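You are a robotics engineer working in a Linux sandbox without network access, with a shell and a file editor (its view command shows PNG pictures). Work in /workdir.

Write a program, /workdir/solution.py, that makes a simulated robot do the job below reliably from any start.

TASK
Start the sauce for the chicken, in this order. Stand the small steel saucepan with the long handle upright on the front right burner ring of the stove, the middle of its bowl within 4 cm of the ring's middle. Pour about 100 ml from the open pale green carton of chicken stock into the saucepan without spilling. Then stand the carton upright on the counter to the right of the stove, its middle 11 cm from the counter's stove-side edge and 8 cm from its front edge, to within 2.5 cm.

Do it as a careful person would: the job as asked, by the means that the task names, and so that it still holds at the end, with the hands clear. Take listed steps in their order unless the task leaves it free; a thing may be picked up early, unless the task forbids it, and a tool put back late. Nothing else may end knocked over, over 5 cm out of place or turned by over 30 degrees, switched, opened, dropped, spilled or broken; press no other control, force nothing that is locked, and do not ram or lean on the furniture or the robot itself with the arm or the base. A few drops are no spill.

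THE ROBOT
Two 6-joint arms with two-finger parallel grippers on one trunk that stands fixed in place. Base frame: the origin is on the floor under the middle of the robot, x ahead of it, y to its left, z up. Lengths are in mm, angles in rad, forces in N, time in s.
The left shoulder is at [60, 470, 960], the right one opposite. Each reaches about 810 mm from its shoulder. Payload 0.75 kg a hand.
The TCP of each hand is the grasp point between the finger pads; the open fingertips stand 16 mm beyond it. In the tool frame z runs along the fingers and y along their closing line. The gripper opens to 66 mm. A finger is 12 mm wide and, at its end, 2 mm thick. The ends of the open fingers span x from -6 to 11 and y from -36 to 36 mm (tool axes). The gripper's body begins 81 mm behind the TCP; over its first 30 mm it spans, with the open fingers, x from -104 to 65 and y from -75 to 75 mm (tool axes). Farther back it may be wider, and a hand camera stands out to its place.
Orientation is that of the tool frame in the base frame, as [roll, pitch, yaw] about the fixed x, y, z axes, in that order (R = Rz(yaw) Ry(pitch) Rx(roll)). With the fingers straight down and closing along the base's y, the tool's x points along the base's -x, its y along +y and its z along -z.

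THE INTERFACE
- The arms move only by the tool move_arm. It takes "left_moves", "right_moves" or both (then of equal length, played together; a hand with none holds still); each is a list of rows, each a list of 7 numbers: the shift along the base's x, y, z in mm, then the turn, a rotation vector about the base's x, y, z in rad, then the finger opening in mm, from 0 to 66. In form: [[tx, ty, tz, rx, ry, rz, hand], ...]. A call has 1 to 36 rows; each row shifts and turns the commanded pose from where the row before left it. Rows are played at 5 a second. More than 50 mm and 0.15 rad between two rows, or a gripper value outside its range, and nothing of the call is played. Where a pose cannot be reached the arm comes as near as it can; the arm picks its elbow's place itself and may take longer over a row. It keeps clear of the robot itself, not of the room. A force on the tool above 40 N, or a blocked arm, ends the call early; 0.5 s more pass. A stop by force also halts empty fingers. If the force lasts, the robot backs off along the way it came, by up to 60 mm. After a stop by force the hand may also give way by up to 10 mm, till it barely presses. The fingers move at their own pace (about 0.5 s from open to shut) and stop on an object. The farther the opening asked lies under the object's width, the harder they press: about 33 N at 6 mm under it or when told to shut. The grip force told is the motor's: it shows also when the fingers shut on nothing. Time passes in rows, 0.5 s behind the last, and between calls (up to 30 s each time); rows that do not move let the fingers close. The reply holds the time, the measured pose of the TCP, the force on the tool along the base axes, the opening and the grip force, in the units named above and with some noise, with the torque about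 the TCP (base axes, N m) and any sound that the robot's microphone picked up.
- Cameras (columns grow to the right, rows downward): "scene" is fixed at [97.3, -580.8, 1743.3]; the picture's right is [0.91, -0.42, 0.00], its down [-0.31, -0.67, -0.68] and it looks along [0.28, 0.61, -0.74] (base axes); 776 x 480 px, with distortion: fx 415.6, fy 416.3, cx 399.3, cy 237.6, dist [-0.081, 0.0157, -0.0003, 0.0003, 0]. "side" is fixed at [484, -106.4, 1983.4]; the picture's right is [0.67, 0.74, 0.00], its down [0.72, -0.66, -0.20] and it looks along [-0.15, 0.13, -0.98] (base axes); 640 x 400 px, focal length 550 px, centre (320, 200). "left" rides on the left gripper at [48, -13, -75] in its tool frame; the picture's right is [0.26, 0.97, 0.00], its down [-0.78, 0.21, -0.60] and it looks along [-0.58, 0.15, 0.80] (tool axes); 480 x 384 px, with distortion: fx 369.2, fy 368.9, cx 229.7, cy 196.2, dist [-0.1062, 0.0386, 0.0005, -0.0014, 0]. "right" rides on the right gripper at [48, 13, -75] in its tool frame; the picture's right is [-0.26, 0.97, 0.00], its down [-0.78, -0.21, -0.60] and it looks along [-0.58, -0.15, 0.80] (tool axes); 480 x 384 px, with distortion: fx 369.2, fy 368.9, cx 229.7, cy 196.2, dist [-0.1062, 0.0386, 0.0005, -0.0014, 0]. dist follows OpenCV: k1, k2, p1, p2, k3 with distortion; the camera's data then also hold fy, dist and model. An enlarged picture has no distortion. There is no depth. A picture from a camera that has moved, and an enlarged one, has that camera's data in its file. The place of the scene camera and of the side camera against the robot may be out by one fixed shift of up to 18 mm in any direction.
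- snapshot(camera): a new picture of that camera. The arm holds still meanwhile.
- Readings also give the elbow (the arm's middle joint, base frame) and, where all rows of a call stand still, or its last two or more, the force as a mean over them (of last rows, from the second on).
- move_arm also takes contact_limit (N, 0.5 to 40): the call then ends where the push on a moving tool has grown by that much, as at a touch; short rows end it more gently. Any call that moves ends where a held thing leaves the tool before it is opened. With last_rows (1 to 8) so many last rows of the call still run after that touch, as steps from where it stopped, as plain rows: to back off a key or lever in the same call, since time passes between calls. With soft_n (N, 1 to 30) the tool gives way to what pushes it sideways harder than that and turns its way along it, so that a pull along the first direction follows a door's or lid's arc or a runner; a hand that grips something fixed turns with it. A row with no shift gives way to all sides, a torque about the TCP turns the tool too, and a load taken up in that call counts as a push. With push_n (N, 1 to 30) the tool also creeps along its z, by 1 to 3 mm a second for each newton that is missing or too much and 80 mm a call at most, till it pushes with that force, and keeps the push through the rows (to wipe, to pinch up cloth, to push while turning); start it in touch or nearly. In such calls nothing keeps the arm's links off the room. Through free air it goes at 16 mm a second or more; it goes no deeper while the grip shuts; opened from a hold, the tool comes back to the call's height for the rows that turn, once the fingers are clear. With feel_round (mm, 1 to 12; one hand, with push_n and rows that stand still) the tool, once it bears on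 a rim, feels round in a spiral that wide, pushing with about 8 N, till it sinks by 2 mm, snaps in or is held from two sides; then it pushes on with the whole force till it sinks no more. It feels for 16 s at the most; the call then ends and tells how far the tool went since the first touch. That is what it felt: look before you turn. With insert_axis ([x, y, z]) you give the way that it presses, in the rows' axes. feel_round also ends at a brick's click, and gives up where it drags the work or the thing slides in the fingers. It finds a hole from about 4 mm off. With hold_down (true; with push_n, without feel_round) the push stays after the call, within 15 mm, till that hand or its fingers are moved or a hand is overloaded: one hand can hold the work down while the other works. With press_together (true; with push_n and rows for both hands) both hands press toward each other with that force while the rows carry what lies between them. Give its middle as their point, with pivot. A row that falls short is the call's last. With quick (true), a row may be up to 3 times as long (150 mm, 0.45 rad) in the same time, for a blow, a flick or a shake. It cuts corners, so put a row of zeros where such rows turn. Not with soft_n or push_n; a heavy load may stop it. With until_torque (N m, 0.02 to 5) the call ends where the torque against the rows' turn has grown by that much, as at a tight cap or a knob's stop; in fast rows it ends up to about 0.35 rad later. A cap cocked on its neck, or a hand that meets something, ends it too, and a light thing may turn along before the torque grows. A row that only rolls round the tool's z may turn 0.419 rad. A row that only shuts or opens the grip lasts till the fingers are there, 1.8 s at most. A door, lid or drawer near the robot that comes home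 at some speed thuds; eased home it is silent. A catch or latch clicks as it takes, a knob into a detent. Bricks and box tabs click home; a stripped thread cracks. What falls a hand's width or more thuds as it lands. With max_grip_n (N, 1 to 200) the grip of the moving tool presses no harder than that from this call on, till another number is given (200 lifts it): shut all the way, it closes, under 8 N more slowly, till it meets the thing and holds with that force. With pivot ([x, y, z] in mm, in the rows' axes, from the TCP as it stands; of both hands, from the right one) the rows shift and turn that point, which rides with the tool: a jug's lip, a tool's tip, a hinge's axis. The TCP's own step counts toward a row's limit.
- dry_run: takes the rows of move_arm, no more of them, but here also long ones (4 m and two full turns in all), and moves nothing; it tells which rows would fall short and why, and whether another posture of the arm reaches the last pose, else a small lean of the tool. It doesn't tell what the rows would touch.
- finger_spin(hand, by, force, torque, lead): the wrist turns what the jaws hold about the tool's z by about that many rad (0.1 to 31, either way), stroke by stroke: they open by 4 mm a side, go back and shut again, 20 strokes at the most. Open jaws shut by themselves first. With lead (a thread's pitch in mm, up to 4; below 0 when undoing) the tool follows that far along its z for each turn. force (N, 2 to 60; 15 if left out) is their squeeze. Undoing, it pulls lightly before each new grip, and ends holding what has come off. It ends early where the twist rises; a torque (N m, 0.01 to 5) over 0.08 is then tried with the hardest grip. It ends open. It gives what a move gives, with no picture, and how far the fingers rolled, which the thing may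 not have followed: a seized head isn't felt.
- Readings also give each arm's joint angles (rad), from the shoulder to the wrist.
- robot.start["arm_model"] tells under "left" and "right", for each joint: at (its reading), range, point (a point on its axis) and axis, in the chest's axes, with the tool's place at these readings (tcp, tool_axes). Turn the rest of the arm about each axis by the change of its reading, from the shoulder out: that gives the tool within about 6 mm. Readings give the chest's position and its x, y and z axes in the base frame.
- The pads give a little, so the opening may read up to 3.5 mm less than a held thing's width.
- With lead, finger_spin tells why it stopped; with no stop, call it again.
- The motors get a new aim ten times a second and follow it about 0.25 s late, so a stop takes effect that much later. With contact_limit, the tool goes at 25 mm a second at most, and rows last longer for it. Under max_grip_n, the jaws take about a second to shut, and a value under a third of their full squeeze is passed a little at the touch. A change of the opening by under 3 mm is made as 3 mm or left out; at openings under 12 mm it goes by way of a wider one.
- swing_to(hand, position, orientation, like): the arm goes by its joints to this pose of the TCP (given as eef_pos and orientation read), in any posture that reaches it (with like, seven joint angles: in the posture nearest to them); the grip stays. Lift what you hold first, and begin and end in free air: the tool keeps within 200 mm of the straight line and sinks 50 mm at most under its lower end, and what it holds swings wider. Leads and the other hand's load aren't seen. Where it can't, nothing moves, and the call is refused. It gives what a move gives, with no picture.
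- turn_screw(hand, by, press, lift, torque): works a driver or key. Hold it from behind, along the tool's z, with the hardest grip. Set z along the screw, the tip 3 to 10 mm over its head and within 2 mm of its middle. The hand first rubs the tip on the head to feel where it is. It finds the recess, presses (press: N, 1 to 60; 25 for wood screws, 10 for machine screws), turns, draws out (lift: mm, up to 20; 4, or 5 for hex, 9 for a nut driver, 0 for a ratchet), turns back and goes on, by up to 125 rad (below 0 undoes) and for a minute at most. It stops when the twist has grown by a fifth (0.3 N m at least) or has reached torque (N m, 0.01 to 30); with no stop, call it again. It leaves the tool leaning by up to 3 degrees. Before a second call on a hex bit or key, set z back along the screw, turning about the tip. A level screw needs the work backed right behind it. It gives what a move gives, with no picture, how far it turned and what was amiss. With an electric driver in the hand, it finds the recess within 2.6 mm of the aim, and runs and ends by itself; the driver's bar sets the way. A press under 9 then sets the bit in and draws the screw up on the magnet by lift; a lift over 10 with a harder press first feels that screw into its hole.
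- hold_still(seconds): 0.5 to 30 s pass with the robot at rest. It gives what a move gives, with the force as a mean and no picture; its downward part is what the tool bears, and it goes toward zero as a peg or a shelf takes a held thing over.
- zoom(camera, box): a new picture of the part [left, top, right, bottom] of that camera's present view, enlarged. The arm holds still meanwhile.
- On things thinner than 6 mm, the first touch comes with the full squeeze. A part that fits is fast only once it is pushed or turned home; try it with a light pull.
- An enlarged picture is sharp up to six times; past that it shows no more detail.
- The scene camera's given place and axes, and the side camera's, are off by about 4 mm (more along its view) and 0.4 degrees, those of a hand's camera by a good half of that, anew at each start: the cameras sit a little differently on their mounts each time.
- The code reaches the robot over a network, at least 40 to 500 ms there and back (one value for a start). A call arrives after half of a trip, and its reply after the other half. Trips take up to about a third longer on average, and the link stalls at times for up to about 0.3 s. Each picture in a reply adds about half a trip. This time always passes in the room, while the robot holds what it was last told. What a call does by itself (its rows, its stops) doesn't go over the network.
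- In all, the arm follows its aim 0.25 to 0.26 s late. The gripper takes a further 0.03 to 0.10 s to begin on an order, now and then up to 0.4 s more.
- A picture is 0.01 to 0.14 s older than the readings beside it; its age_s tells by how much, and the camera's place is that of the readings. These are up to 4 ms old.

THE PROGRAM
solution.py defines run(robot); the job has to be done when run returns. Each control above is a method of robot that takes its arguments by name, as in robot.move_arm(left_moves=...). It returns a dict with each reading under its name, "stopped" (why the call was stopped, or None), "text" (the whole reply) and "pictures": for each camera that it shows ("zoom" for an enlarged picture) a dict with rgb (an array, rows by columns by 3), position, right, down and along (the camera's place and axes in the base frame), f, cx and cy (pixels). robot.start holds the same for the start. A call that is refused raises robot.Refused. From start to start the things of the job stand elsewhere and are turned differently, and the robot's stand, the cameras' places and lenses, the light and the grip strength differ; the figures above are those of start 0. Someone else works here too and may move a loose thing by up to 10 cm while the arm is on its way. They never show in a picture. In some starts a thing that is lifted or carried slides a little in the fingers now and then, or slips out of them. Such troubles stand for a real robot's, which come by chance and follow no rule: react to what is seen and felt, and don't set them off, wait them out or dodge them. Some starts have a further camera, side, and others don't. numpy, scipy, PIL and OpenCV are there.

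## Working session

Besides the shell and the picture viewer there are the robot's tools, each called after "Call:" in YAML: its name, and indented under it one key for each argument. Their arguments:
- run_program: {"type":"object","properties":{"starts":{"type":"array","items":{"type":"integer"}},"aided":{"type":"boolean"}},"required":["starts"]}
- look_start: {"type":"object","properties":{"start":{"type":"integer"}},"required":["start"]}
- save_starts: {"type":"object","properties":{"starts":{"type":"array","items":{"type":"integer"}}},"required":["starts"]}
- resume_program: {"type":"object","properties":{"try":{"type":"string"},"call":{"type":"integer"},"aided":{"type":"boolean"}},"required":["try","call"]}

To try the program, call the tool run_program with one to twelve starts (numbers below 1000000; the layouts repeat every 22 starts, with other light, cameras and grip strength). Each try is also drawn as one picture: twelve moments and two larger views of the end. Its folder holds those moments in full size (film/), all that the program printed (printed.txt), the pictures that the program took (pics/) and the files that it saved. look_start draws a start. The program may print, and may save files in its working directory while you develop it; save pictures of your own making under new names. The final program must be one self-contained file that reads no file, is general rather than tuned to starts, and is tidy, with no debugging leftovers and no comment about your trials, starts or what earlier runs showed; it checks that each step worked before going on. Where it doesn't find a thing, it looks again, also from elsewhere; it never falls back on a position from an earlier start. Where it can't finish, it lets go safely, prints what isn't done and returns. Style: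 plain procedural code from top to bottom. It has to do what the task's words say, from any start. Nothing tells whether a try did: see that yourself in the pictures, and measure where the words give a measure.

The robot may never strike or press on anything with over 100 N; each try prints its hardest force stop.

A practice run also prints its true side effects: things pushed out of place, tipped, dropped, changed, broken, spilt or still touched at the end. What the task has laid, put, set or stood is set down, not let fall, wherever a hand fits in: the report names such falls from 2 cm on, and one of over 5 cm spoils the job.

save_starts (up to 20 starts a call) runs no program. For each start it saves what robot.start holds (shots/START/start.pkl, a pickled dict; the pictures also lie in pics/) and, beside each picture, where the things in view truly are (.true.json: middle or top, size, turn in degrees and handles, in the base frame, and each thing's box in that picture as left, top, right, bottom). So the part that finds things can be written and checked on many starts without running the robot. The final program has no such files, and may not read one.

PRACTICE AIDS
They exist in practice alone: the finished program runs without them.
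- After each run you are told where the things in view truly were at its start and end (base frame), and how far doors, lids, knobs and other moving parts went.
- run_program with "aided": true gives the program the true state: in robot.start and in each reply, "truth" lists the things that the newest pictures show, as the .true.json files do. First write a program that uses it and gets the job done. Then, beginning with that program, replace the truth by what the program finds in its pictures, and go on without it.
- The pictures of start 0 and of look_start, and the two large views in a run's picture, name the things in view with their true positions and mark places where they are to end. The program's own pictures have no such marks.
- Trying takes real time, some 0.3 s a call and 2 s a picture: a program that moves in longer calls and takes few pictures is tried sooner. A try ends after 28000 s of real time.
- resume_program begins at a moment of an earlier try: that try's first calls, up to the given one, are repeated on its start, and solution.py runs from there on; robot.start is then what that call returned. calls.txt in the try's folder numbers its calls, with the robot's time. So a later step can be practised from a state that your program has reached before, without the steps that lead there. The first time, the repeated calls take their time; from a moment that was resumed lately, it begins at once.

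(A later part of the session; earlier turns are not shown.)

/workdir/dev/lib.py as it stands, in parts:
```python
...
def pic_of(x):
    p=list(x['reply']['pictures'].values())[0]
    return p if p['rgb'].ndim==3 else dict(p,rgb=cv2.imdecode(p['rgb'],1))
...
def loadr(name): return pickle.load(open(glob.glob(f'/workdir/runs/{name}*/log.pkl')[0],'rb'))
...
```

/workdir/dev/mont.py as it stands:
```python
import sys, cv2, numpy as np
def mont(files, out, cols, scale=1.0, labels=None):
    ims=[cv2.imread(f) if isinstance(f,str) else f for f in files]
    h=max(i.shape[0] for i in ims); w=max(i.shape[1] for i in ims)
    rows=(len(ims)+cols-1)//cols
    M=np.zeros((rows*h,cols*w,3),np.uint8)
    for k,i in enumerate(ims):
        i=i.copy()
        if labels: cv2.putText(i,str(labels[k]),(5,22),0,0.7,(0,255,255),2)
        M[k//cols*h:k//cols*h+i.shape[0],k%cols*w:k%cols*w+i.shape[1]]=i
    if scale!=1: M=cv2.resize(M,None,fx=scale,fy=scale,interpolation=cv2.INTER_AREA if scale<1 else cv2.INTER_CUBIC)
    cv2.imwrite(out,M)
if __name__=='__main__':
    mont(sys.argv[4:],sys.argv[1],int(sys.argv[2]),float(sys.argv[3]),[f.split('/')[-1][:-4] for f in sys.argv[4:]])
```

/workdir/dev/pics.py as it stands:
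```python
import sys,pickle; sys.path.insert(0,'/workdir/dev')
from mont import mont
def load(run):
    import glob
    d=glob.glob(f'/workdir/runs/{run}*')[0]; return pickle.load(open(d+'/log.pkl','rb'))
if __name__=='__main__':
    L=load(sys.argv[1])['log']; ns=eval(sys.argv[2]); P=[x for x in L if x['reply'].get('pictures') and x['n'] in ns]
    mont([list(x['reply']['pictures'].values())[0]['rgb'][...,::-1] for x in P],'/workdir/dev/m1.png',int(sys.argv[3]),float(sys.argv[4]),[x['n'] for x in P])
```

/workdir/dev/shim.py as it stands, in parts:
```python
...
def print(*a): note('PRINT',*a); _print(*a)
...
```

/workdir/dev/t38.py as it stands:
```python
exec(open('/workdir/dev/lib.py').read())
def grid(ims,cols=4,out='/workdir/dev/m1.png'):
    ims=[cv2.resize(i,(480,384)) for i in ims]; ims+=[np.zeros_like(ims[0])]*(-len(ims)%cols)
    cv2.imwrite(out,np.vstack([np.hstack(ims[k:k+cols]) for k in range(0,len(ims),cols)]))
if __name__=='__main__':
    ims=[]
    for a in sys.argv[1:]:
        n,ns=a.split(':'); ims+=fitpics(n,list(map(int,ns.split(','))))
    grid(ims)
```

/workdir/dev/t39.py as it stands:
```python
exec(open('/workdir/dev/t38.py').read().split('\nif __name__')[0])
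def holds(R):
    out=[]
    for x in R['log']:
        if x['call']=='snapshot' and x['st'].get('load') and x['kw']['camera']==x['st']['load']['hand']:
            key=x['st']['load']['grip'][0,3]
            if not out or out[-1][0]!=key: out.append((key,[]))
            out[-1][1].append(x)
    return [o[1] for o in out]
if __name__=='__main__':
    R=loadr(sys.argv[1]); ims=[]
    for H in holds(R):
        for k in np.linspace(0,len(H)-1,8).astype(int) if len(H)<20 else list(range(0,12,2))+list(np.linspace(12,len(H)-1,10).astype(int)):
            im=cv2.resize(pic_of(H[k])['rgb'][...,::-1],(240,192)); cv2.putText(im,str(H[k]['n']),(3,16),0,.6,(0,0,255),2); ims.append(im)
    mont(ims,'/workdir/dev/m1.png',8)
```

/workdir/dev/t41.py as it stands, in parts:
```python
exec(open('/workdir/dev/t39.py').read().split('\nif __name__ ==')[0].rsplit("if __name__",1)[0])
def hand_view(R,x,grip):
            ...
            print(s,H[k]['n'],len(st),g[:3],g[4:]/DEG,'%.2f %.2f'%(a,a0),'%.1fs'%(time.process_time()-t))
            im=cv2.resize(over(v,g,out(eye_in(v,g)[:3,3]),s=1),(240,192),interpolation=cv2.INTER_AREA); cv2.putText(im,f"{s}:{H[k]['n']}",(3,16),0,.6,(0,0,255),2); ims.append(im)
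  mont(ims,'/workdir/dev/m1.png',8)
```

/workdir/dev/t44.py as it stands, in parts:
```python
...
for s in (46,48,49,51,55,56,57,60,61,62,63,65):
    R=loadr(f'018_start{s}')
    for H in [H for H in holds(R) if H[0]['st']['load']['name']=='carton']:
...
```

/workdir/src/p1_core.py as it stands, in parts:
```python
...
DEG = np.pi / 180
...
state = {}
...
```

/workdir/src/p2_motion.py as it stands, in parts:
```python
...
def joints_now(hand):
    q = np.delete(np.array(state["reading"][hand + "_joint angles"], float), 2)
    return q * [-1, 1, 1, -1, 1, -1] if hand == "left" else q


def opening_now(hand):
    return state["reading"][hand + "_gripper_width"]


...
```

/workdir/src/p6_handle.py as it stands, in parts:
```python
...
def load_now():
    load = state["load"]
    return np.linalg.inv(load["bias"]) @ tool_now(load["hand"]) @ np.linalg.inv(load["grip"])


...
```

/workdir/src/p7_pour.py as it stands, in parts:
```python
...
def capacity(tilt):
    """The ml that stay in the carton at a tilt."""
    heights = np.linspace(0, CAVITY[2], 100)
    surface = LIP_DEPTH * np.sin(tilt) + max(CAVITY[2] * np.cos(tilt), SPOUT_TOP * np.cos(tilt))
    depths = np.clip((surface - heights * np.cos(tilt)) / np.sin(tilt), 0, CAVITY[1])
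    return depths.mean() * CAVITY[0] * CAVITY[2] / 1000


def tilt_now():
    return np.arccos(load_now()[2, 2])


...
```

View /workdir/dev/m1.png

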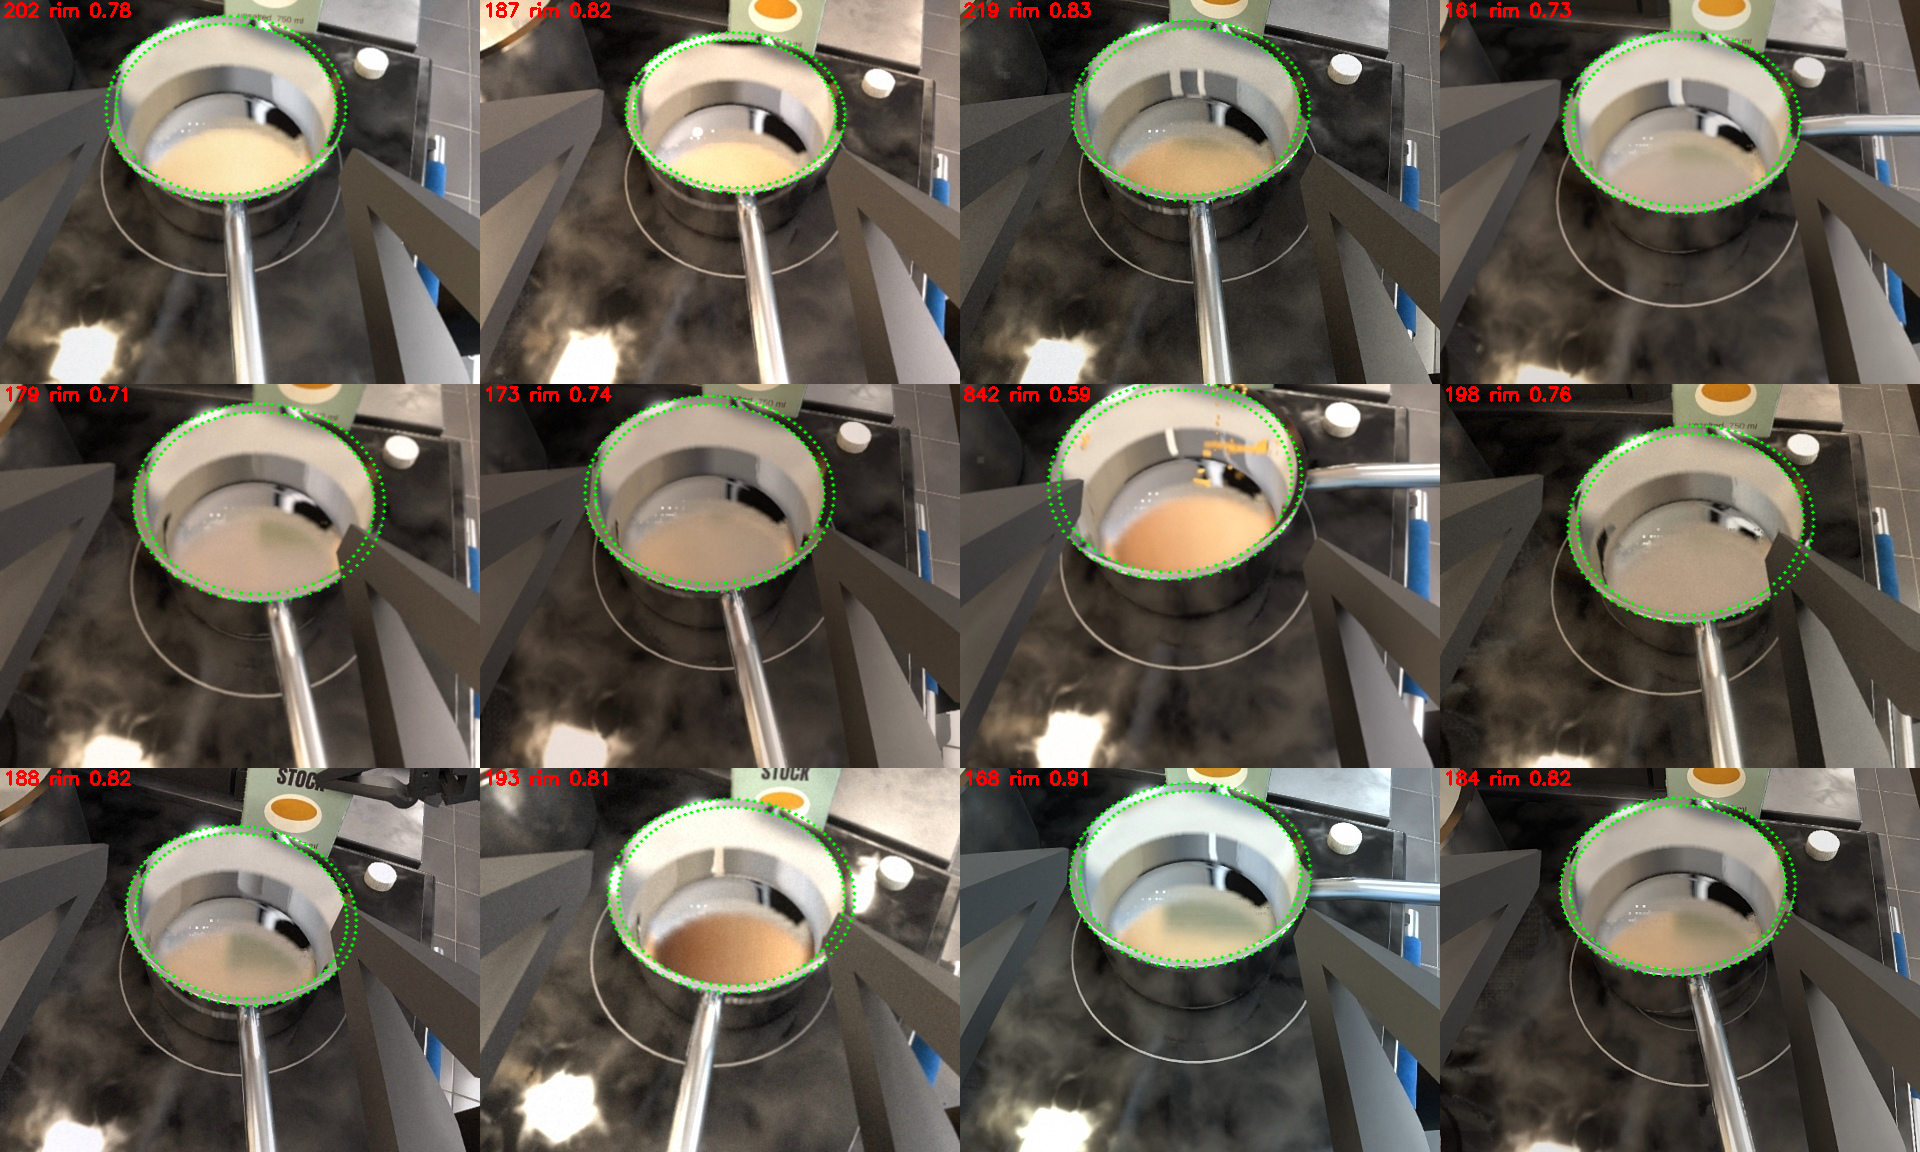

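```bash
cd /workdir; for d in runs/017_start* runs/018_start*; do echo "== $d"; grep -h -e ' cov ' -e 'AUDIT l' $d/notes.txt | tail -n 9 | grep -v -e 'tilt 4[34]\.' | sed -e 's/^[0-9]* *//' -e 's/ lvl.*prev/ prev/' -e 's/ lip.*//' | tr '\n' '|'; echo; done
```

```text
== runs/017_start44
t338 tilt 90.00 cap 294 cov 0.14 prev 0|t361 tilt 90.18 cap 290 cov 0.00 prev 0|t365 tilt 91.12 cap 271 cov 0.70 prev 0|t388 tilt 91.03 cap 273 cov 1.00 prev 0|t392 tilt 92.17 cap 250 cov 0.99 prev 57|t396 tilt 93.33 cap 226 cov 1.00 prev 81|t410 tilt 94.91 cap 194 cov 1.00 prev 113|AUDIT level 13.2 0.32 est 113 fill 306.9359192752044|
== runs/017_start45
t456 tilt 93.36 cap 225 cov 0.27 prev 0|t479 tilt 93.22 cap 228 cov 0.09 prev 0|t483 tilt 94.31 cap 206 cov 0.89 prev 3|t507 tilt 94.53 cap 201 cov 1.00 prev 3|t510 tilt 95.34 cap 185 cov 1.00 prev 51|t515 tilt 96.45 cap 162 cov 0.99 prev 73|t529 tilt 97.71 cap 137 cov 1.00 prev 99|AUDIT level 12.2 0.29 est 99 fill 235.3792673630765|
== runs/017_start50
t392 tilt 90.61 cap 282 cov 0.01 prev 0|t398 tilt 92.77 cap 238 cov 0.93 prev 0|t422 tilt 92.53 cap 242 cov 1.00 prev 0|t426 tilt 93.47 cap 223 cov 1.00 prev 53|t432 tilt 94.82 cap 195 cov 1.00 prev 81|t436 tilt 95.20 cap 188 cov 1.00 prev 89|t451 tilt 96.12 cap 169 cov 1.00 prev 108|AUDIT level 13.6 0.32 est 108 fill 276.3575018897194|
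== runs/017_start52
t337 tilt 89.74 cap 300 cov 0.05 prev 0|t361 tilt 90.05 cap 293 cov 0.32 prev 0|t365 tilt 90.66 cap 281 cov 0.76 prev 11|t388 tilt 90.61 cap 282 cov 0.97 prev 11|t392 tilt 91.86 cap 256 cov 0.99 prev 48|t397 tilt 92.93 cap 234 cov 0.97 prev 70|t401 tilt 94.45 cap 203 cov 0.98 prev 101|AUDIT level 12.0 0.25 est 101 fill 303.86694952257994|
== runs/017_start54
t298 tilt 92.57 cap 242 cov 0.74 prev 0|t321 tilt 92.46 cap 244 cov 1.00 prev 0|t324 tilt 93.19 cap 229 cov 0.96 prev 49|t328 tilt 94.78 cap 196 cov 0.98 prev 81|t342 tilt 95.14 cap 189 cov 1.00 prev 89|t356 tilt 96.27 cap 166 cov 1.00 prev 112|AUDIT level 13.2 0.45 est 112 fill 277.69493717761327|
== runs/017_start58
t404 tilt 92.36 cap 246 cov 0.65 prev 0|t427 tilt 92.13 cap 251 cov 1.00 prev 0|t432 tilt 93.23 cap 228 cov 0.98 prev 56|t436 tilt 94.25 cap 207 cov 0.99 prev 77|t451 tilt 95.15 cap 189 cov 1.00 prev 96|AUDIT level 11.8 0.30 est 96 fill 284.5119960619289|
== runs/017_start59
t440 tilt 89.91 cap 296 cov 0.21 prev 0|t444 tilt 90.57 cap 282 cov 0.46 prev 7|t466 tilt 90.48 cap 284 cov 0.75 prev 7|t470 tilt 91.50 cap 263 cov 0.98 prev 25|t494 tilt 91.67 cap 260 cov 1.00 prev 25|t498 tilt 92.87 cap 235 cov 0.98 prev 74|t502 tilt 93.74 cap 218 cov 0.99 prev 92|t515 tilt 94.01 cap 212 cov 1.00 prev 98|AUDIT level 12.0 0.27 est 98 fill 309.679673231269|
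== runs/017_start64
t361 tilt 88.81 cap 323 cov 0.22 prev 0|t385 tilt 88.81 cap 323 cov 0.22 prev 0|t389 tilt 89.28 cap 311 cov 0.62 prev 7|t413 tilt 89.66 cap 302 cov 1.00 prev 7|t417 tilt 90.95 cap 275 cov 0.99 prev 55|t422 tilt 92.09 cap 251 cov 1.00 prev 79|t436 tilt 92.88 cap 235 cov 1.00 prev 95|t451 tilt 93.45 cap 224 cov 1.00 prev 106|AUDIT level 13.0 0.25 est 106 fill 330.0364696256922|
== runs/018_start46
t368 tilt 92.29 cap 247 cov 0.21 prev 0|t391 tilt 91.96 cap 254 cov 0.51 prev 0|t395 tilt 93.00 cap 233 cov 0.71 prev 17|t418 tilt 93.11 cap 231 cov 0.98 prev 17|AUDIT level 11.2 0.20 est 99 fill 271.51200726724437|
== runs/018_start48
t432 tilt 94.40 cap 204 cov 0.11 prev 0|t456 tilt 94.42 cap 204 cov 0.00 prev 0|t462 tilt 96.11 cap 169 cov 0.95 prev 0|t485 tilt 95.78 cap 176 cov 1.00 prev 0|AUDIT level 13.2 0.22 est 102 fill 209.76304016711555|
== runs/018_start49
t540 tilt 91.11 cap 271 cov 0.02 prev 0|t546 tilt 91.97 cap 254 cov 0.00 prev 1|t552 tilt 93.42 cap 224 cov 0.66 prev 0|t576 tilt 93.62 cap 220 cov 1.00 prev 0|AUDIT level 10.6 0.33 est 89 fill 254.11883570341593|
== runs/018_start51
t322 tilt 91.45 cap 265 cov 0.12 prev 0|t345 tilt 91.03 cap 273 cov 0.00 prev 0|t349 tilt 91.81 cap 257 cov 0.21 prev 0|t372 tilt 91.96 cap 254 cov 0.00 prev 0|t376 tilt 93.02 cap 232 cov 0.80 prev 0|t400 tilt 93.20 cap 229 cov 1.00 prev 0|AUDIT level 12.2 0.25 est 89 fill 262.6231389417403|
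== runs/018_start55
t379 tilt 90.12 cap 292 cov 0.17 prev 0|t402 tilt 90.08 cap 292 cov 0.00 prev 0|t407 tilt 91.05 cap 273 cov 0.59 prev 0|t431 tilt 91.03 cap 273 cov 0.84 prev 0|AUDIT level 12.4 0.19 est 96 fill 301.6280101392035|
== runs/018_start56
t372 tilt 88.42 cap 332 cov 0.02 prev 0|t377 tilt 89.71 cap 301 cov 0.77 prev 1|t401 tilt 89.89 cap 297 cov 1.00 prev 1|AUDIT level 11.6 0.23 est 92 fill 332.46250166131216|
== runs/018_start57
t1137 tilt 80.86 cap 515 cov 0.01 prev 0|t1142 tilt 82.11 cap 484 cov 0.01 prev 0|t1146 tilt 83.19 cap 458 cov 0.32 prev 0|t1170 tilt 83.18 cap 458 cov 0.00 prev 0|t1201 tilt 89.69 cap 301 cov 0.28 prev 0|t1225 tilt 89.63 cap 303 cov 0.43 prev 0|t1229 tilt 90.65 cap 281 cov 0.80 prev 14|t1252 tilt 90.61 cap 282 cov 1.00 prev 14|AUDIT level 8.0 0.04 est 101 fill 317.23382393407627|
== runs/018_start60
t410 tilt 92.10 cap 251 cov 0.26 prev 0|t433 tilt 92.42 cap 245 cov 0.58 prev 0|t437 tilt 92.93 cap 234 cov 0.83 prev 20|t460 tilt 92.79 cap 237 cov 0.99 prev 20|AUDIT level 11.4 0.19 est 100 fill 270.727021057696|
== runs/018_start61
t376 tilt 89.76 cap 300 cov 0.09 prev 0|t400 tilt 90.10 cap 292 cov 0.00 prev 0|t404 tilt 91.25 cap 269 cov 0.70 prev 0|t428 tilt 91.13 cap 271 cov 1.00 prev 0|AUDIT level 12.4 0.33 est 99 fill 304.8855214495161|
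== runs/018_start62
t377 tilt 91.33 cap 267 cov 0.70 prev 0|t400 tilt 91.37 cap 266 cov 1.00 prev 0|AUDIT level 12.2 0.19 est 126 fill 316.96081441848315|
== runs/018_start63
t355 tilt 92.85 cap 236 cov 0.32 prev 0|t378 tilt 92.69 cap 239 cov 0.55 prev 0|t382 tilt 92.94 cap 234 cov 0.59 prev 19|t406 tilt 92.76 cap 238 cov 0.55 prev 19|t410 tilt 93.77 cap 217 cov 0.99 prev 19|t433 tilt 93.97 cap 213 cov 1.00 prev 19|AUDIT level 11.2 0.36 est 96 fill 256.6139100383132|
== runs/018_start65
t392 tilt 91.68 cap 260 cov 0.23 prev 0|t416 tilt 91.87 cap 256 cov 0.00 prev 0|t421 tilt 93.98 cap 213 cov 0.91 prev 0|t444 tilt 93.90 cap 214 cov 1.00 prev 0|AUDIT level 12.4 0.31 est 99 fill 255.83234473099|
```

```bash
cd /workdir; export OMP_NUM_THREADS=1; cat > dev/t46.py <<'E'
exec(open('/workdir/dev/lib.py').read())
for s in sys.argv[1].split(','):
    R=loadr(s); out=[]
    for x in R['log']:
        L=x['st'].get('load')
        if x['call']=='hold_still' and L and L['name']=='carton':
            state.update(reading=x['reply'],load=L); t=tilt_now()
            if t>80*DEG: out.append(f"{t/DEG:.1f}:{capacity(t):.0f}"+('*' if x['kw']['seconds']>5 else ''))
    print(s,' '.join(out[-14:]))
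E
python3 dev/t46.py $(ls runs | grep 018 | tr '\n' ',' | sed 's/,$//')
```

```text
018_start46 84.7:421 86.1:388 87.0:366 88.0:343 88.8:322 89.7:302 91.2:270 92.3:247 92.0:254* 93.0:233 93.1:231* 93.9:215 95.4:184 96.0:172*
018_start48 86.9:368 87.7:349 88.7:325 90.3:288 90.7:280 92.3:247 94.0:213 94.4:204 94.4:204* 96.1:169 95.8:176* 96.8:154 98.2:128 99.7:108*
018_start49 83.2:458 84.3:432 84.9:415 86.2:384 87.0:367 87.9:345 89.2:312 89.5:306 91.1:271 92.0:254 93.4:224 93.6:220* 94.7:198 96.3:165
018_start51 85.8:394 87.5:354 88.0:342 88.7:325 89.5:307 91.4:265 91.0:273* 91.8:257 92.0:254* 93.0:232 93.2:229* 94.8:196 95.3:186 95.9:174*
018_start55 82.7:469 83.8:443 84.9:417 85.7:397 87.0:366 88.1:340 88.9:320 90.1:292 90.1:292* 91.1:273 91.0:273* 92.2:249 93.8:216 94.3:206*
018_start56 80.6:520 82.5:474 83.0:463 83.4:453 85.1:411 86.4:381 86.9:369 87.9:343 88.4:332 89.7:301 89.9:297* 91.3:268 91.9:256 92.6:240*
018_start57 83.2:458* 83.8:442 85.7:398 86.1:387 86.6:376 88.0:342 88.9:321 89.7:301 89.6:303* 90.7:281 90.6:282* 91.7:260 92.9:235 93.8:217*
018_start60 84.6:423 86.2:386 86.4:379 87.9:345 88.9:321 89.5:306 91.0:274 92.1:251 92.4:245* 92.9:234 92.8:237* 94.5:202 95.3:185 96.0:170*
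018_start61 82.9:464 84.0:439 85.1:412 85.9:392 87.3:358 87.6:352 89.0:319 89.8:300 90.1:292* 91.2:269 91.1:271* 92.2:249 92.9:236 94.3:205*
018_start62 82.1:483 83.3:456 83.8:444 84.6:424 86.4:381 86.9:368 87.5:355 88.6:327 89.0:317 91.3:267 91.4:266* 91.9:255 93.1:231 95.1:191*
018_start63 86.1:388 87.2:362 87.7:349 89.2:313 89.4:308 91.1:273 92.8:236 92.7:239* 92.9:234 92.8:238* 93.8:217 94.0:213* 95.1:189 96.5:160
018_start65 85.0:415 85.5:401 87.5:353 87.9:345 88.7:325 90.0:295 90.9:275 91.7:260 91.9:256* 94.0:213 93.9:214* 94.7:198 95.6:179 96.7:157*
```

```bash
cd /workdir; export OMP_NUM_THREADS=1; cat > dev/t47.py <<'E'
exec(open('/workdir/dev/lib.py').read())
for s in sys.argv[1].split(','):
    R=loadr(s); out=[]; cmd=0; last=None
    for x in R['log']:
        L=x['st'].get('load')
        if x['call'] in('hold_still','move_arm') and L and L['name']=='carton':
            state.update(reading=x['reply'],load=L); t=tilt_now(); ax=-load_now()[:3,0]
            if x['call']=='move_arm':
                r=np.array(x['kw']['right_moves']); c=r[:,3:6].sum(0)@ax; cmd+=c
                if c<-0.03 and t>80*DEG: break
            if t>84*DEG:
                out.append((f"\n   cmd {c/DEG:5.2f} n{len(r)} sh {r[:,:3].sum(0).round(1)} lag {(cmd-t)/DEG:5.2f} act" if x['call']=='move_arm' else ' hold')+f" {(t-last)/DEG:5.2f} q{((joints_now('right')-q)/DEG).round(1)}")
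            last=t; q=joints_now('right')
    print(s,(q/DEG).round(),''.join(out))
E
python3 dev/t47.py 018_start62,018_start63,018_start49
```

```text
018_start62 [ 58.  50.  44. -94.  54.   3.] 
   cmd  1.05 n1 sh [-0.  -1.2  3.8] lag -3.30 act  0.80 q[ 0.   0.   0.  -0.5  0.  -0.4] hold  0.00 q[ 0.   0.  -0.1  0.   0.1  0. ]
   cmd  1.25 n2 sh [-0.3 -0.9  3.9] lag -3.27 act  1.22 q[ 0.   0.   0.  -0.7  0.2 -0.7] hold  0.61 q[ 0.   0.   0.   0.1  0.  -0.8]
   cmd  0.42 n1 sh [-0.9 -0.2  3.4] lag -3.89 act  0.43 q[ 0.   0.  -0.1  0.   0.  -0.3] hold  0.09 q[ 0.   0.  -0.1  0.   0.1 -0.2]
   cmd  0.90 n1 sh [-0.8  0.1  3.7] lag -3.53 act  0.45 q[ 0.   0.   0.  -0.6  0.   0. ] hold  0.11 q[ 0.   0.   0.1  0.   0.1 -0.1]
   cmd  1.35 n2 sh [-1.1  0.7  3.2] lag -3.41 act  1.13 q[ 0.   0.  -0.2 -0.5  0.2 -0.8] hold  0.04 q[ 0.   0.  -0.1  0.   0.  -0.1]
   cmd  1.19 n2 sh [-0.7  1.4  1.5] lag -2.42 act  0.16 q[ 0.   0.  -0.1  0.1  0.  -0.3] hold  0.25 q[ 0.   0.  -0.1  0.   0.  -0.2]
   cmd  1.92 n2 sh [-0.8  1.3  1.9] lag -2.94 act  2.18 q[ 0.1 -0.1  0.6 -0.9 -0.1 -1.4] hold  0.11 q[ 0.   0.   0.1 -0.1  0.   0. ] hold  0.04 q[-0.1 -0.3  0.1  0.  -0.3 -0.1]
   cmd  0.76 n1 sh [-0.6  1.2  2.2] lag -2.73 act  0.41 q[ 0.   0.   0.  -0.5  0.  -0.1] hold  0.13 q[ 0.   0.   0.  -0.2  0.1  0. ]
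   cmd  1.41 n2 sh [-0.6  1.4  1.1] lag -2.64 act  1.19 q[ 0.2  0.  -1.3  0.   0.6 -1.9] hold -0.01 q[ 0.1  0.1 -0.2  0.   0.1 -0.1]
   cmd  0.52 n2 sh [ 0.7  1.6 -7.9] lag -2.96 act  0.85 q[-0.1  0.  -0.3  0.1 -0.1 -1.2] hold  1.13 q[ 0.   0.1  0.2 -0.3 -0.1 -0.7]
018_start63 [ 63.  45.  54. -96.  69.   2.]  hold  0.22 q[ 0.   0.1  0.2 -0.1  0.1  0. ]
   cmd  0.88 n1 sh [ 0.1 -0.7  2.8] lag -3.28 act  1.25 q[ 0.   0.   0.   0.   0.  -1.3] hold  0.11 q[0. 0. 0. 0. 0. 0.]
   cmd  0.51 n1 sh [-0.1 -0.7  4.8] lag -3.54 act  0.67 q[ 0.   0.   0.1 -0.1  0.  -0.7] hold  0.04 q[ 0.   0.  -0.1  0.   0.   0. ]
   cmd  0.81 n1 sh [-0.1 -0.6  5.8] lag -3.80 act  1.03 q[ 0.   0.  -0.3 -0.3  0.4 -1.2] hold  0.05 q[ 0.   0.   0.  -0.1  0.   0. ]
   cmd  0.72 n1 sh [-0.2  0.4  2.9] lag -3.73 act  0.60 q[ 0.   0.  -0.1 -0.3  0.  -0.4] hold -0.07 q[ 0.   0.  -0.1  0.   0.   0. ]
   cmd  1.20 n2 sh [-0.1  0.3  2.2] lag -3.87 act  1.41 q[ 0.   0.  -0.1 -0.5 -0.1 -1.4] hold  0.11 q[ 0.  -0.1 -0.1  0.   0.  -0.2]
   cmd  0.68 n1 sh [-0.3 -0.6  0.4] lag -3.51 act  0.22 q[ 0.   0.  -0.1  0.   0.  -0.2] hold  0.00 q[0.  0.  0.1 0.  0.  0. ]
   cmd  1.62 n2 sh [-0.1 -0.3  1.9] lag -3.26 act  1.38 q[ 0.   0.   0.1 -0.7  0.  -0.9] hold  0.25 q[ 0.   0.   0.1  0.   0.  -0.3]
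   cmd  1.17 n2 sh [-0.1 -0.2  1.7] lag -4.16 act  1.81 q[ 0.   0.  -0.1  0.   0.2 -1.8] hold -0.02 q[ 0.   0.  -0.2  0.   0.1 -0.1] hold -0.16 q[ 0.  -0.1 -0.1 -0.1  0.1  0. ]
   cmd  0.42 n1 sh [-0.2  1.5 -1. ] lag -3.69 act  0.13 q[ 0.   0.   0.  -0.1 -0.1 -0.1] hold  0.13 q[ 0.   0.   0.1 -0.1  0.   0. ] hold -0.18 q[ 0.1  0.  -0.3 -0.1  0.1  0. ]
   cmd  1.23 n2 sh [ 0.3  0.5 -1.5] lag -3.31 act  0.90 q[ 0.   0.   0.  -0.4  0.  -0.6] hold  0.11 q[ 0.   0.1  0.  -0.1  0.   0. ] hold  0.20 q[ 0.   0.1  0.  -0.1  0.1  0. ]
   cmd  1.18 n2 sh [ 0.5  0.1 -0.3] lag -3.52 act  1.09 q[ 0.   0.   0.   0.   0.  -1.2] hold  0.05 q[0. 0. 0. 0. 0. 0.]
   cmd  1.20 n2 sh [0.3 0.4 1.4] lag -3.51 act  1.14 q[ 0.   0.   0.  -0.5 -0.3 -0.9] hold  0.27 q[ 0.   0.   0.1 -0.1 -0.1 -0.2]
018_start49 [  50.   14.  107. -111.   61.   30.] 
   cmd  0.79 n1 sh [-0.6 -1.3  3.5] lag -3.59 act  1.05 q[ 0.1  0.  -0.1 -0.5  0.2 -0.7] hold  0.03 q[-0.1  0.   0.  -0.1  0.1  0. ]
   cmd  0.70 n1 sh [-0.9 -1.1  2.1] lag -3.25 act  0.33 q[ 0.   0.   0.   0.   0.1 -0.3] hold  0.36 q[ 0.  -0.1  0.1  0.   0.  -0.3]
   cmd  1.00 n1 sh [-0.5 -0.5  3.2] lag -3.98 act  1.37 q[ 0.   0.   0.1  0.4  0.2 -1.7] hold -0.09 q[ 0.1 -0.1 -0.2  0.1  0.1  0. ]
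   cmd  0.73 n1 sh [-0.4  1.1  3.6] lag -3.77 act  0.62 q[ 0.   0.   0.  -1.1  0.  -0.1] hold  0.11 q[ 0.  -0.1  0.1  0.   0.1  0. ]
   cmd  1.00 n1 sh [-0.4 -0.3  1.3] lag -3.81 act  0.93 q[ 0.   0.   0.  -0.1  0.1 -0.9] hold -0.02 q[ 0.  -0.1  0.1  0.   0.1  0. ]
   cmd  1.10 n1 sh [-0.2  0.3  1.2] lag -4.04 act  1.35 q[ 0.   0.   0.   0.   0.  -1.5] hold  0.03 q[ 0.  -0.1 -0.1  0.1  0.   0. ]
   cmd  0.73 n1 sh [0.3 0.7 1.2] lag -3.51 act  0.17 q[ 0.   0.  -0.1 -0.1  0.2 -0.2] hold  0.09 q[ 0.1  0.  -0.1 -0.2  0.3  0. ]
   cmd  1.63 n2 sh [ 0.5  1.2 -0.2] lag -3.72 act  1.74 q[ 0.  -0.1  0.   0.   0.  -1.8] hold -0.13 q[ 0.   0.  -0.2  0.   0.   0. ]
   cmd  1.20 n2 sh [-0.2  0.7 -0.9] lag -3.19 act  0.80 q[ 0.1  0.  -0.1 -0.5  0.2 -0.5] hold  0.06 q[0.  0.  0.1 0.  0.  0. ]
   cmd  1.51 n2 sh [ 0.5  0.1 -1.4] lag -3.19 act  1.46 q[ 0.   0.   0.  -0.4  0.2 -1.2] hold  0.00 q[0. 0. 0. 0. 0. 0.] hold  0.20 q[ 0.   0.1  0.1 -0.1  0.1 -0.1]
   cmd  1.03 n1 sh [ 0.5  0.4 -0.3] lag -3.45 act  1.10 q[ 0.   0.   0.   0.   0.  -1.1] hold  0.00 q[0. 0. 0. 0. 0. 0.]
   cmd  1.10 n1 sh [0.4 0.7 1. ] lag -3.79 act  1.43 q[ 0.   0.  -0.1  0.   0.  -1.4] hold  0.13 q[ 0.   0.  -0.1  0.   0.1 -0.3]
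```

```bash
cd /workdir; export OMP_NUM_THREADS=1; cat > dev/t48.py <<'E'
exec(open('/workdir/dev/lib.py').read())
ims=[]
for s in sys.argv[1].split(','):
    R=loadr(s); Z_=[(k,x) for k,x in enumerate(R['log']) if x['call']=='zoom' and x['kw']['camera']=='left' and x['st'].get('load') and R['log'][k-1]['call']=='hold_still' and R['log'][k-1]['kw']['seconds']>20]
    pick=[]
    for k,x in Z_[-2:]: pick+=[R['log'][k-2],x]
    for x in pick:
        state.update(reading=x['reading'],load=x['st']['load']); t=tilt_now()
        im=cv2.resize(pic_of(x)['rgb'][...,::-1],(240,220)); cv2.putText(im,f"{s[-2:]}:{x['n']} c{capacity(t):.0f}",(3,16),0,.6,(0,0,255),2); ims.append(im)
mont(ims,'/workdir/dev/m1.png',8)
E
python3 dev/t48.py 017_start44,018_start48,018_start51,018_start61,018_start55,018_start65,018_start46,018_start60,017_start52,017_start64
```

```text
(no output)
```

View /workdir/dev/m1.png

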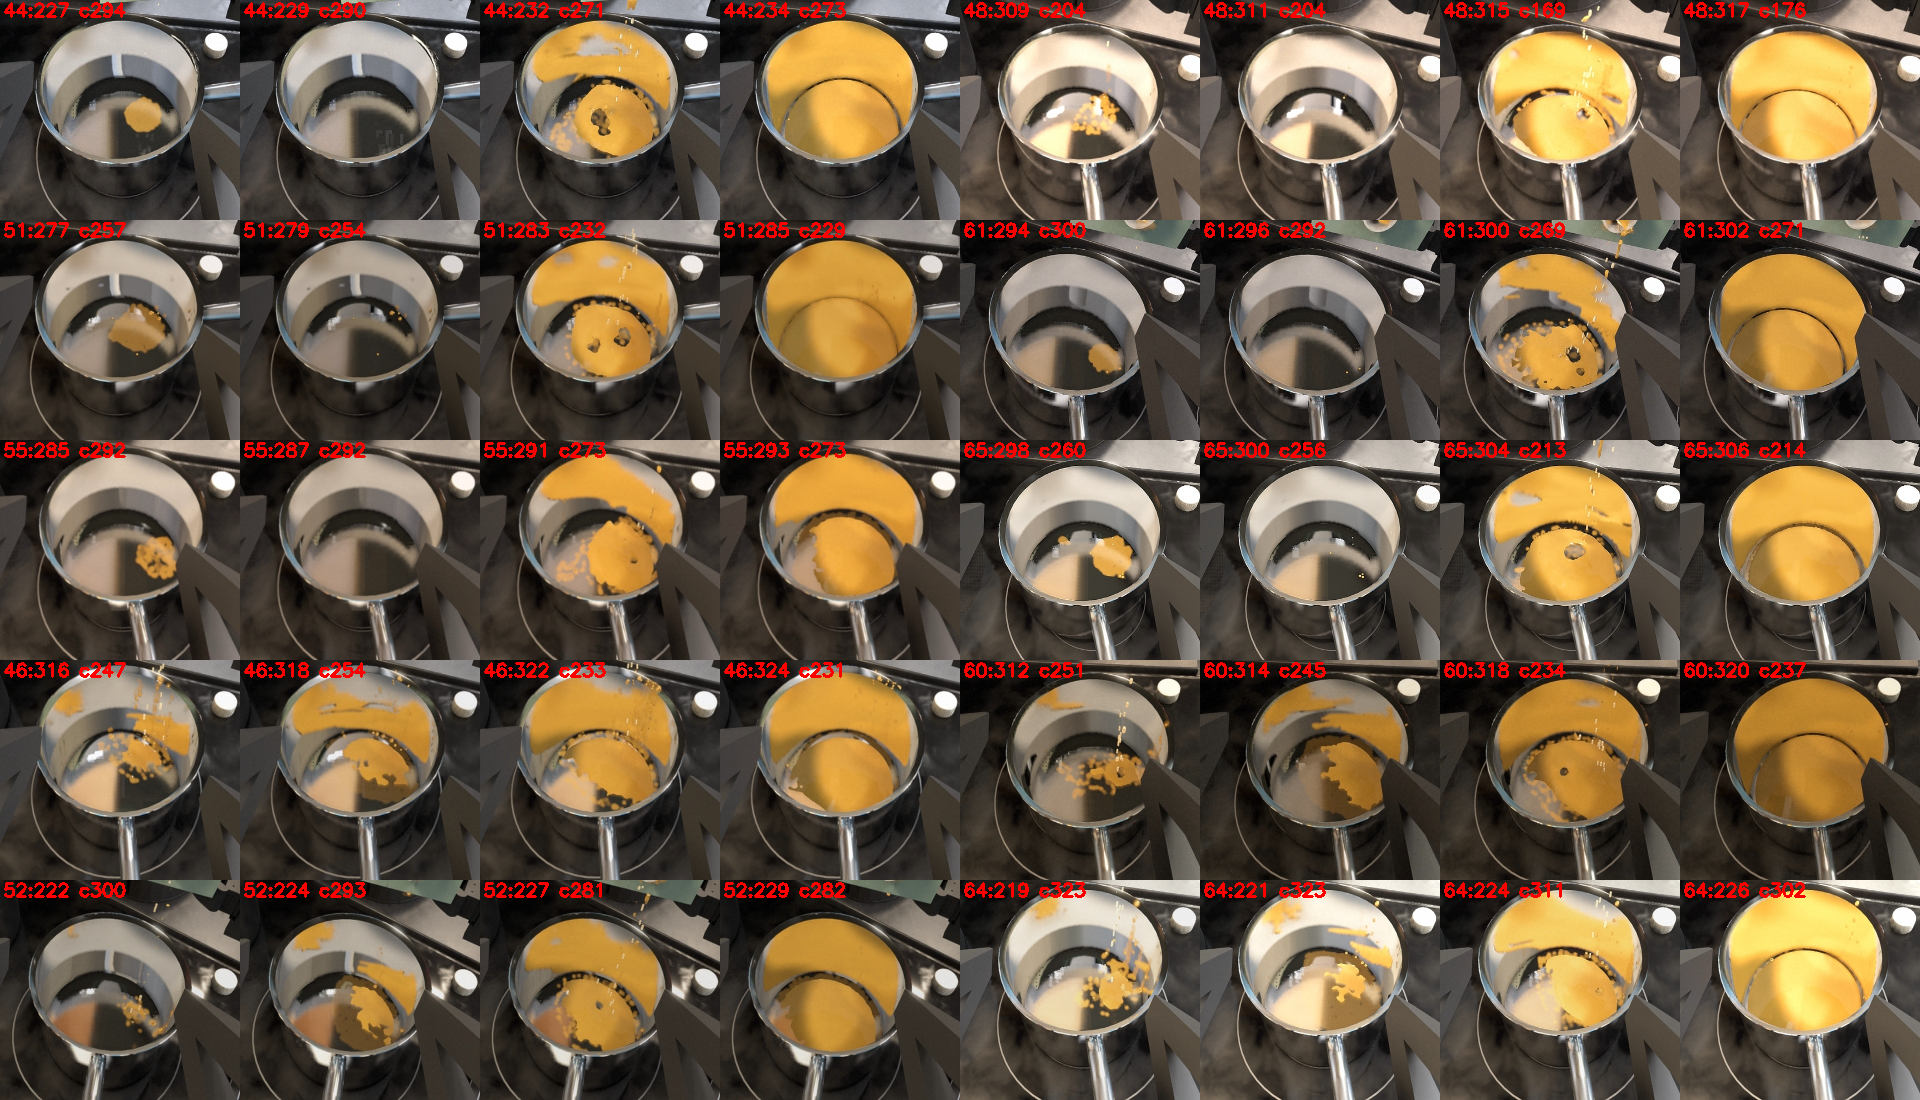

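```bash
cd /workdir; export OMP_NUM_THREADS=1
cat > dev/t49.py <<'E'
exec(open('/workdir/dev/t39.py').read().rsplit("if __name__",1)[0])
ims=[]
for s in (46,48,49,51,55,57,62,63):
    R=loadr(f'018_start{s}')
    H=[H for H in holds(R) if H[0]['st']['load']['name']=='pan'][0]
    print(s,[x['reading'][H[0]['kw']['camera']+'_gripper_width'] for x in H])
    for k in (0,1,len(H)//2,-1):
        im=cv2.resize(pic_of(H[k])['rgb'][...,::-1],(240,192)); cv2.putText(im,f"{s}:{H[k]['n']}",(3,16),0,.6,(0,0,255),2); ims.append(im)
mont(ims,'/workdir/dev/m1.png',8)
E
python3 dev/t49.py; for s in 46 48 49 51 55 57 62 63; do grep -h -m1 "down from" runs/018_start$s/notes.txt; done
```

```text
46 [12.2, 11.9, 11.9, 11.9, 11.9, 11.9, 11.9]
48 [13.9, 13.7, 13.7, 13.7, 13.7, 13.7, 13.7]
49 [14.4, 14.4, 14.4]
51 [11.2, 11.2, 11.2, 11.2, 11.2, 11.5]
55 [8.2, 8.2, 8.2, 8.2, 8.2]
57 [14.6, 14.6, 14.5, 14.5, 14.5, 14.5, 14.5]
62 [11.3, 11.3, 11.3, 11.3, 11.3]
63 [11.1, 11.1, 11.1, 11.1, 11.1, 11.1]
83   down from [-0.3 -0.6 27. ] to [-4.9  0.1 -2.6] tilt 0.6
70   down from [ 1.9 -0.5 28.7] to [ 4.5 -3.6  0.4] tilt 1.4
89   down from [ 0.7  1.  26.2] to [ 5.9 -1.2  0.5] tilt 1.3
57   down from [-0.5  0.3 27. ] to [-3.4 -6.4 -0.8] tilt 0.6
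59   down from [-1.1 -0.3 31.1] to [ 0.7 -1.8  2. ] tilt 1.9
66   down from [ 0.1  0.9 28.8] to [ 0.7 -6.5  1. ] tilt 1.1
82   down from [-8.2 -9.3 26.3] to [-10.1 -12.1   4.2] tilt 1.3
57   down from [ 0.3  0.4 26.6] to [-2.7 -6.3  0.7] tilt 0.7
```

View /workdir/dev/m1.png

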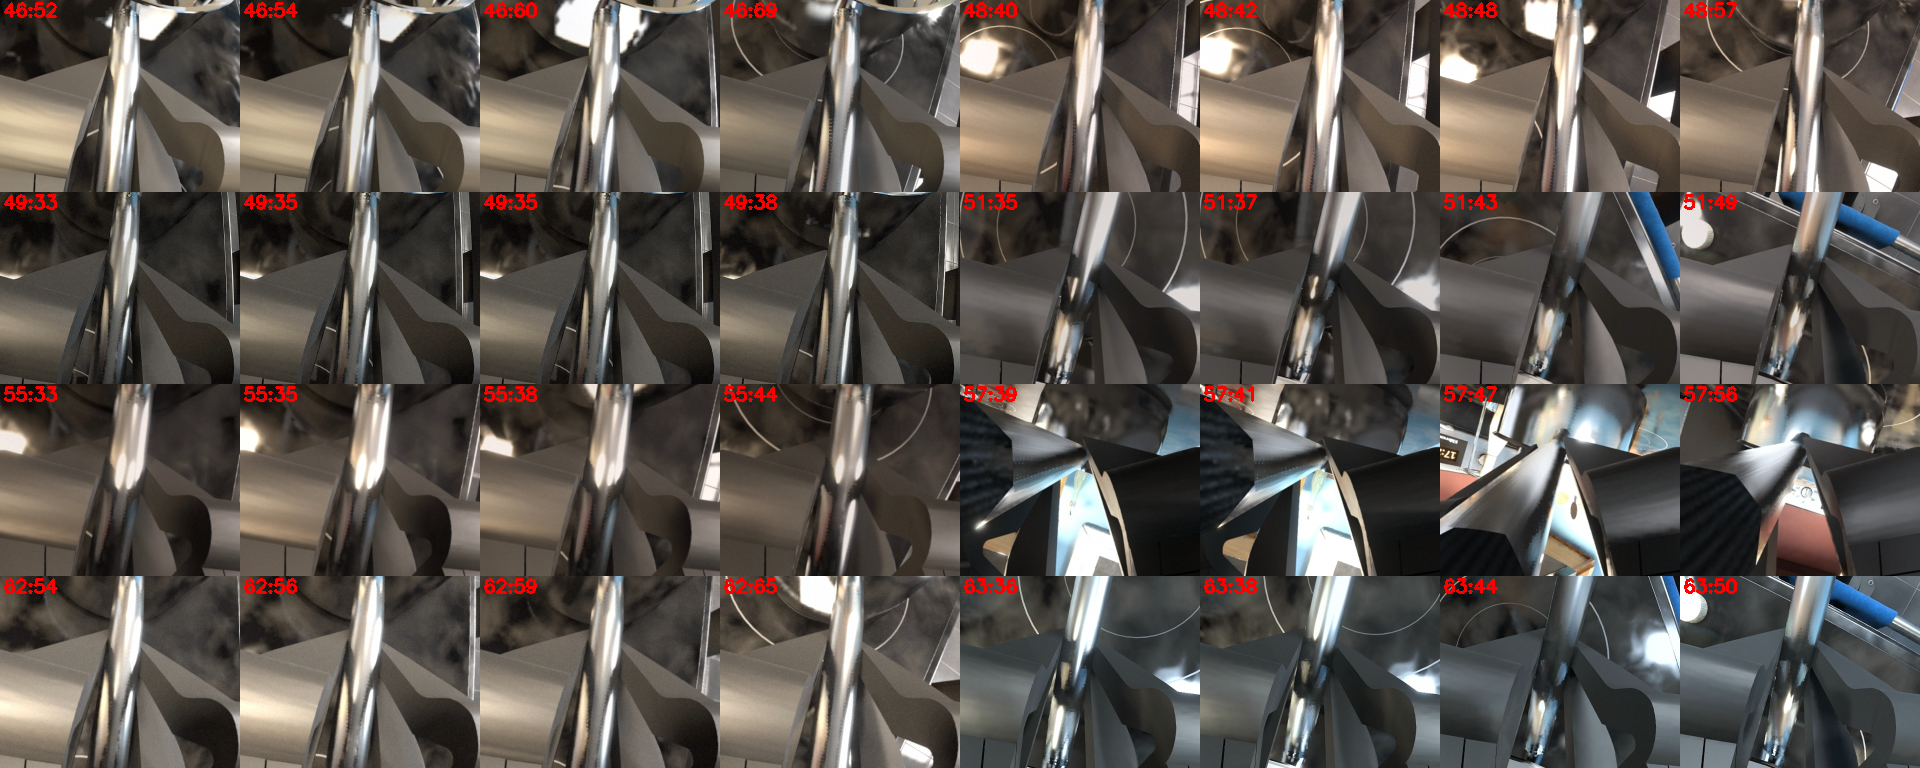

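```bash
cd /workdir; sed -n 8,45p runs/018_start49/notes.txt | cut -c1-170; grep -h "held \[1[12]" runs/01[78]*/notes.txt | awk '{print $(NF-3), $(NF-4)}' | tr '\n' ';'; grep -h PRINT runs/01[78]*/notes.txt | grep Trouble | cut -d' ' -f3- | sort | uniq -c
```

```text
19    fit_carton scene carton err [-4.9  7.2 -2.4] -1.1 [-0. -0. -0.] sh 0.80 mark 1.37
19 FOUND carton [ -47.2 -228.5] 89 true [ -48. -231.]
19 TAKE pan left cost 0.1 [-0.7  0.  -0.7] [125.    0.  177.6] [-0.7  0.  -0.7] to yaw 110
26    line_up left pan err [1.1 8.4 3.7] 0.7 [ 2.2  0.1 -0.2] sh 0.81
28    line_up left pan err [0.6 6.8 1. ] 0.6 [ 2.2 -0.  -0.2] sh 0.60
36   held [123.7   1.7  76.9] 14.4 bias [5.3 3.1]
39 STOP stopped in row 4 (left hand): the held thing left the tool; the commanded pose is now the measured one
39 PRINT Trouble: the pan slipped out of the fingers.
46    fit_pan scene pan err [-8.9 -0.9  7.1] -0.7 [-0.1  0.  -0. ] sh 0.72 mark 1.21
46 FOUND pan [-19.9 111.6] 97 true [-18.3 110.8]
48    fit_carton scene carton err [-4.9  7.2 -2.4] -1.1 [-0. -0. -0.] sh 0.80 mark 1.38
48 FOUND carton [ -47.2 -228.5] 89 true [ -48. -231.]
48 TAKE pan left cost 0.1 [-0.7  0.  -0.7] [125.    0.  177.6] [-0.7  0.  -0.7] to yaw 110
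55    line_up left pan err [-3.5  8.5  2.4] -0.5 [ 2.5  0.4 -0.2] sh 0.70
58    line_up left pan err [-3.5  7.2  1.1] -0.5 [ 2.7  0.3 -0.2] sh 0.61
67   held [126.    0.5  77.4] 14.2 bias [4.2 2.6]
89   down from [ 0.7  1.  26.2] to [ 5.9 -1.2  0.5] tilt 1.3
96    fit_pan scene pan err [-8.7  1.2  6.7] -0.1 [-0.1  0.   0. ] sh 0.64 mark 1.10
97    fit_pan scene pan err [-8.5  1.8  5.7] 0.0 [-0.1  0.  -0. ] sh 0.68 mark 1.16
98    fit_pan scene pan err [-28.1 287.3  -0.5] 84.9 [ 0. -0.  0.] sh 0.56 mark 0.70
99    fit_pan scene pan err [-9.8  0.1  7.7] 0.2 [-0.1  0.1  0. ] sh 0.72 mark 1.19
100    fit_pan scene pan err [-8.2  0.3  7.1] -0.1 [-0.1 -0.  -0. ] sh 0.63 mark 1.09
100 FOUND pan [5.  1.7] 111 true [7.1 0.6]
102    fit_carton scene carton err [-4.9  7.2 -2.4] -1.1 [-0. -0. -0.] sh 0.81 mark 1.38
102 FOUND carton [ -47.2 -228.5] 89 true [ -48. -231.]
102 TAKE carton right cost 4.7 [ 0.2  0.  -1. ] [-40.  30. 217.] [ 0.2  0.  -1. ] to yaw -15
109    line_up right carton err [-0.9  0.   0.6] 0.1 [ 1.7  0.8 -0.1] sh 0.98
113    line_up right carton err [-1.8 -0.2  1.1] -0.1 [ 1.8  1.  -0.1] sh 0.99
118    line_up right carton err [-1.8  0.2  1.2] -0.1 [ 1.8  1.1 -0.1] sh 0.98
123    line_up right carton err [-1.8  0.1  1.3] -0.0 [ 1.8  1.2 -0.1] sh 0.99
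132   held [  9.3   1.9 140.1] 56.8 bias [ 3.5 -6.2]
161   down from [ -99.9 -262.6   27.8] to [-101.5 -261.6    5. ] tilt 2.0
168    fit_pan scene pan err [-8.8  1.3  6.7] 0.1 [-0.1  0.   0. ] sh 0.63 mark 1.09
169    fit_pan scene pan err [-8.4  2.3  5.1] 0.1 [-0.  0.  0.] sh 0.67 mark 1.14
170    fit_pan scene pan err [-28.1 287.3  -0.5] 85.0 [ 0. -0.  0.] sh 0.57 mark 0.71
171    fit_pan scene pan err [-9.8  0.2  7.6] 0.2 [-0.1  0.1  0. ] sh 0.75 mark 1.23
171 FOUND pan [4.9 1.7] 111 true [7.1 0.6]
173    fit_carton scene carton err [-4.5  8.  -3.7] 0.1 [ 0. -0.  0.] sh 0.94 mark 1.52
10.9 ];bias 14.8;[ bias;14.8 87.2];bias 9.9;14.0 ];bias 13.0;bias 14.5;11.7 67.1];12.0 65.8];bias 7.6;11.9 71.1];bias 13.7;14.4 76.9];14.2 77.4];11.2 77.8];8.2 56.6];11.8 79.8];14.6 81.1];bias 13.9;14.0 68.4];bias 11.3;bias 11.1;14.4 ];     13 Trouble: the pan is not where it was.
      1 Trouble: the pan met something on its way.
      2 Trouble: the pan slipped out of the fingers.
```

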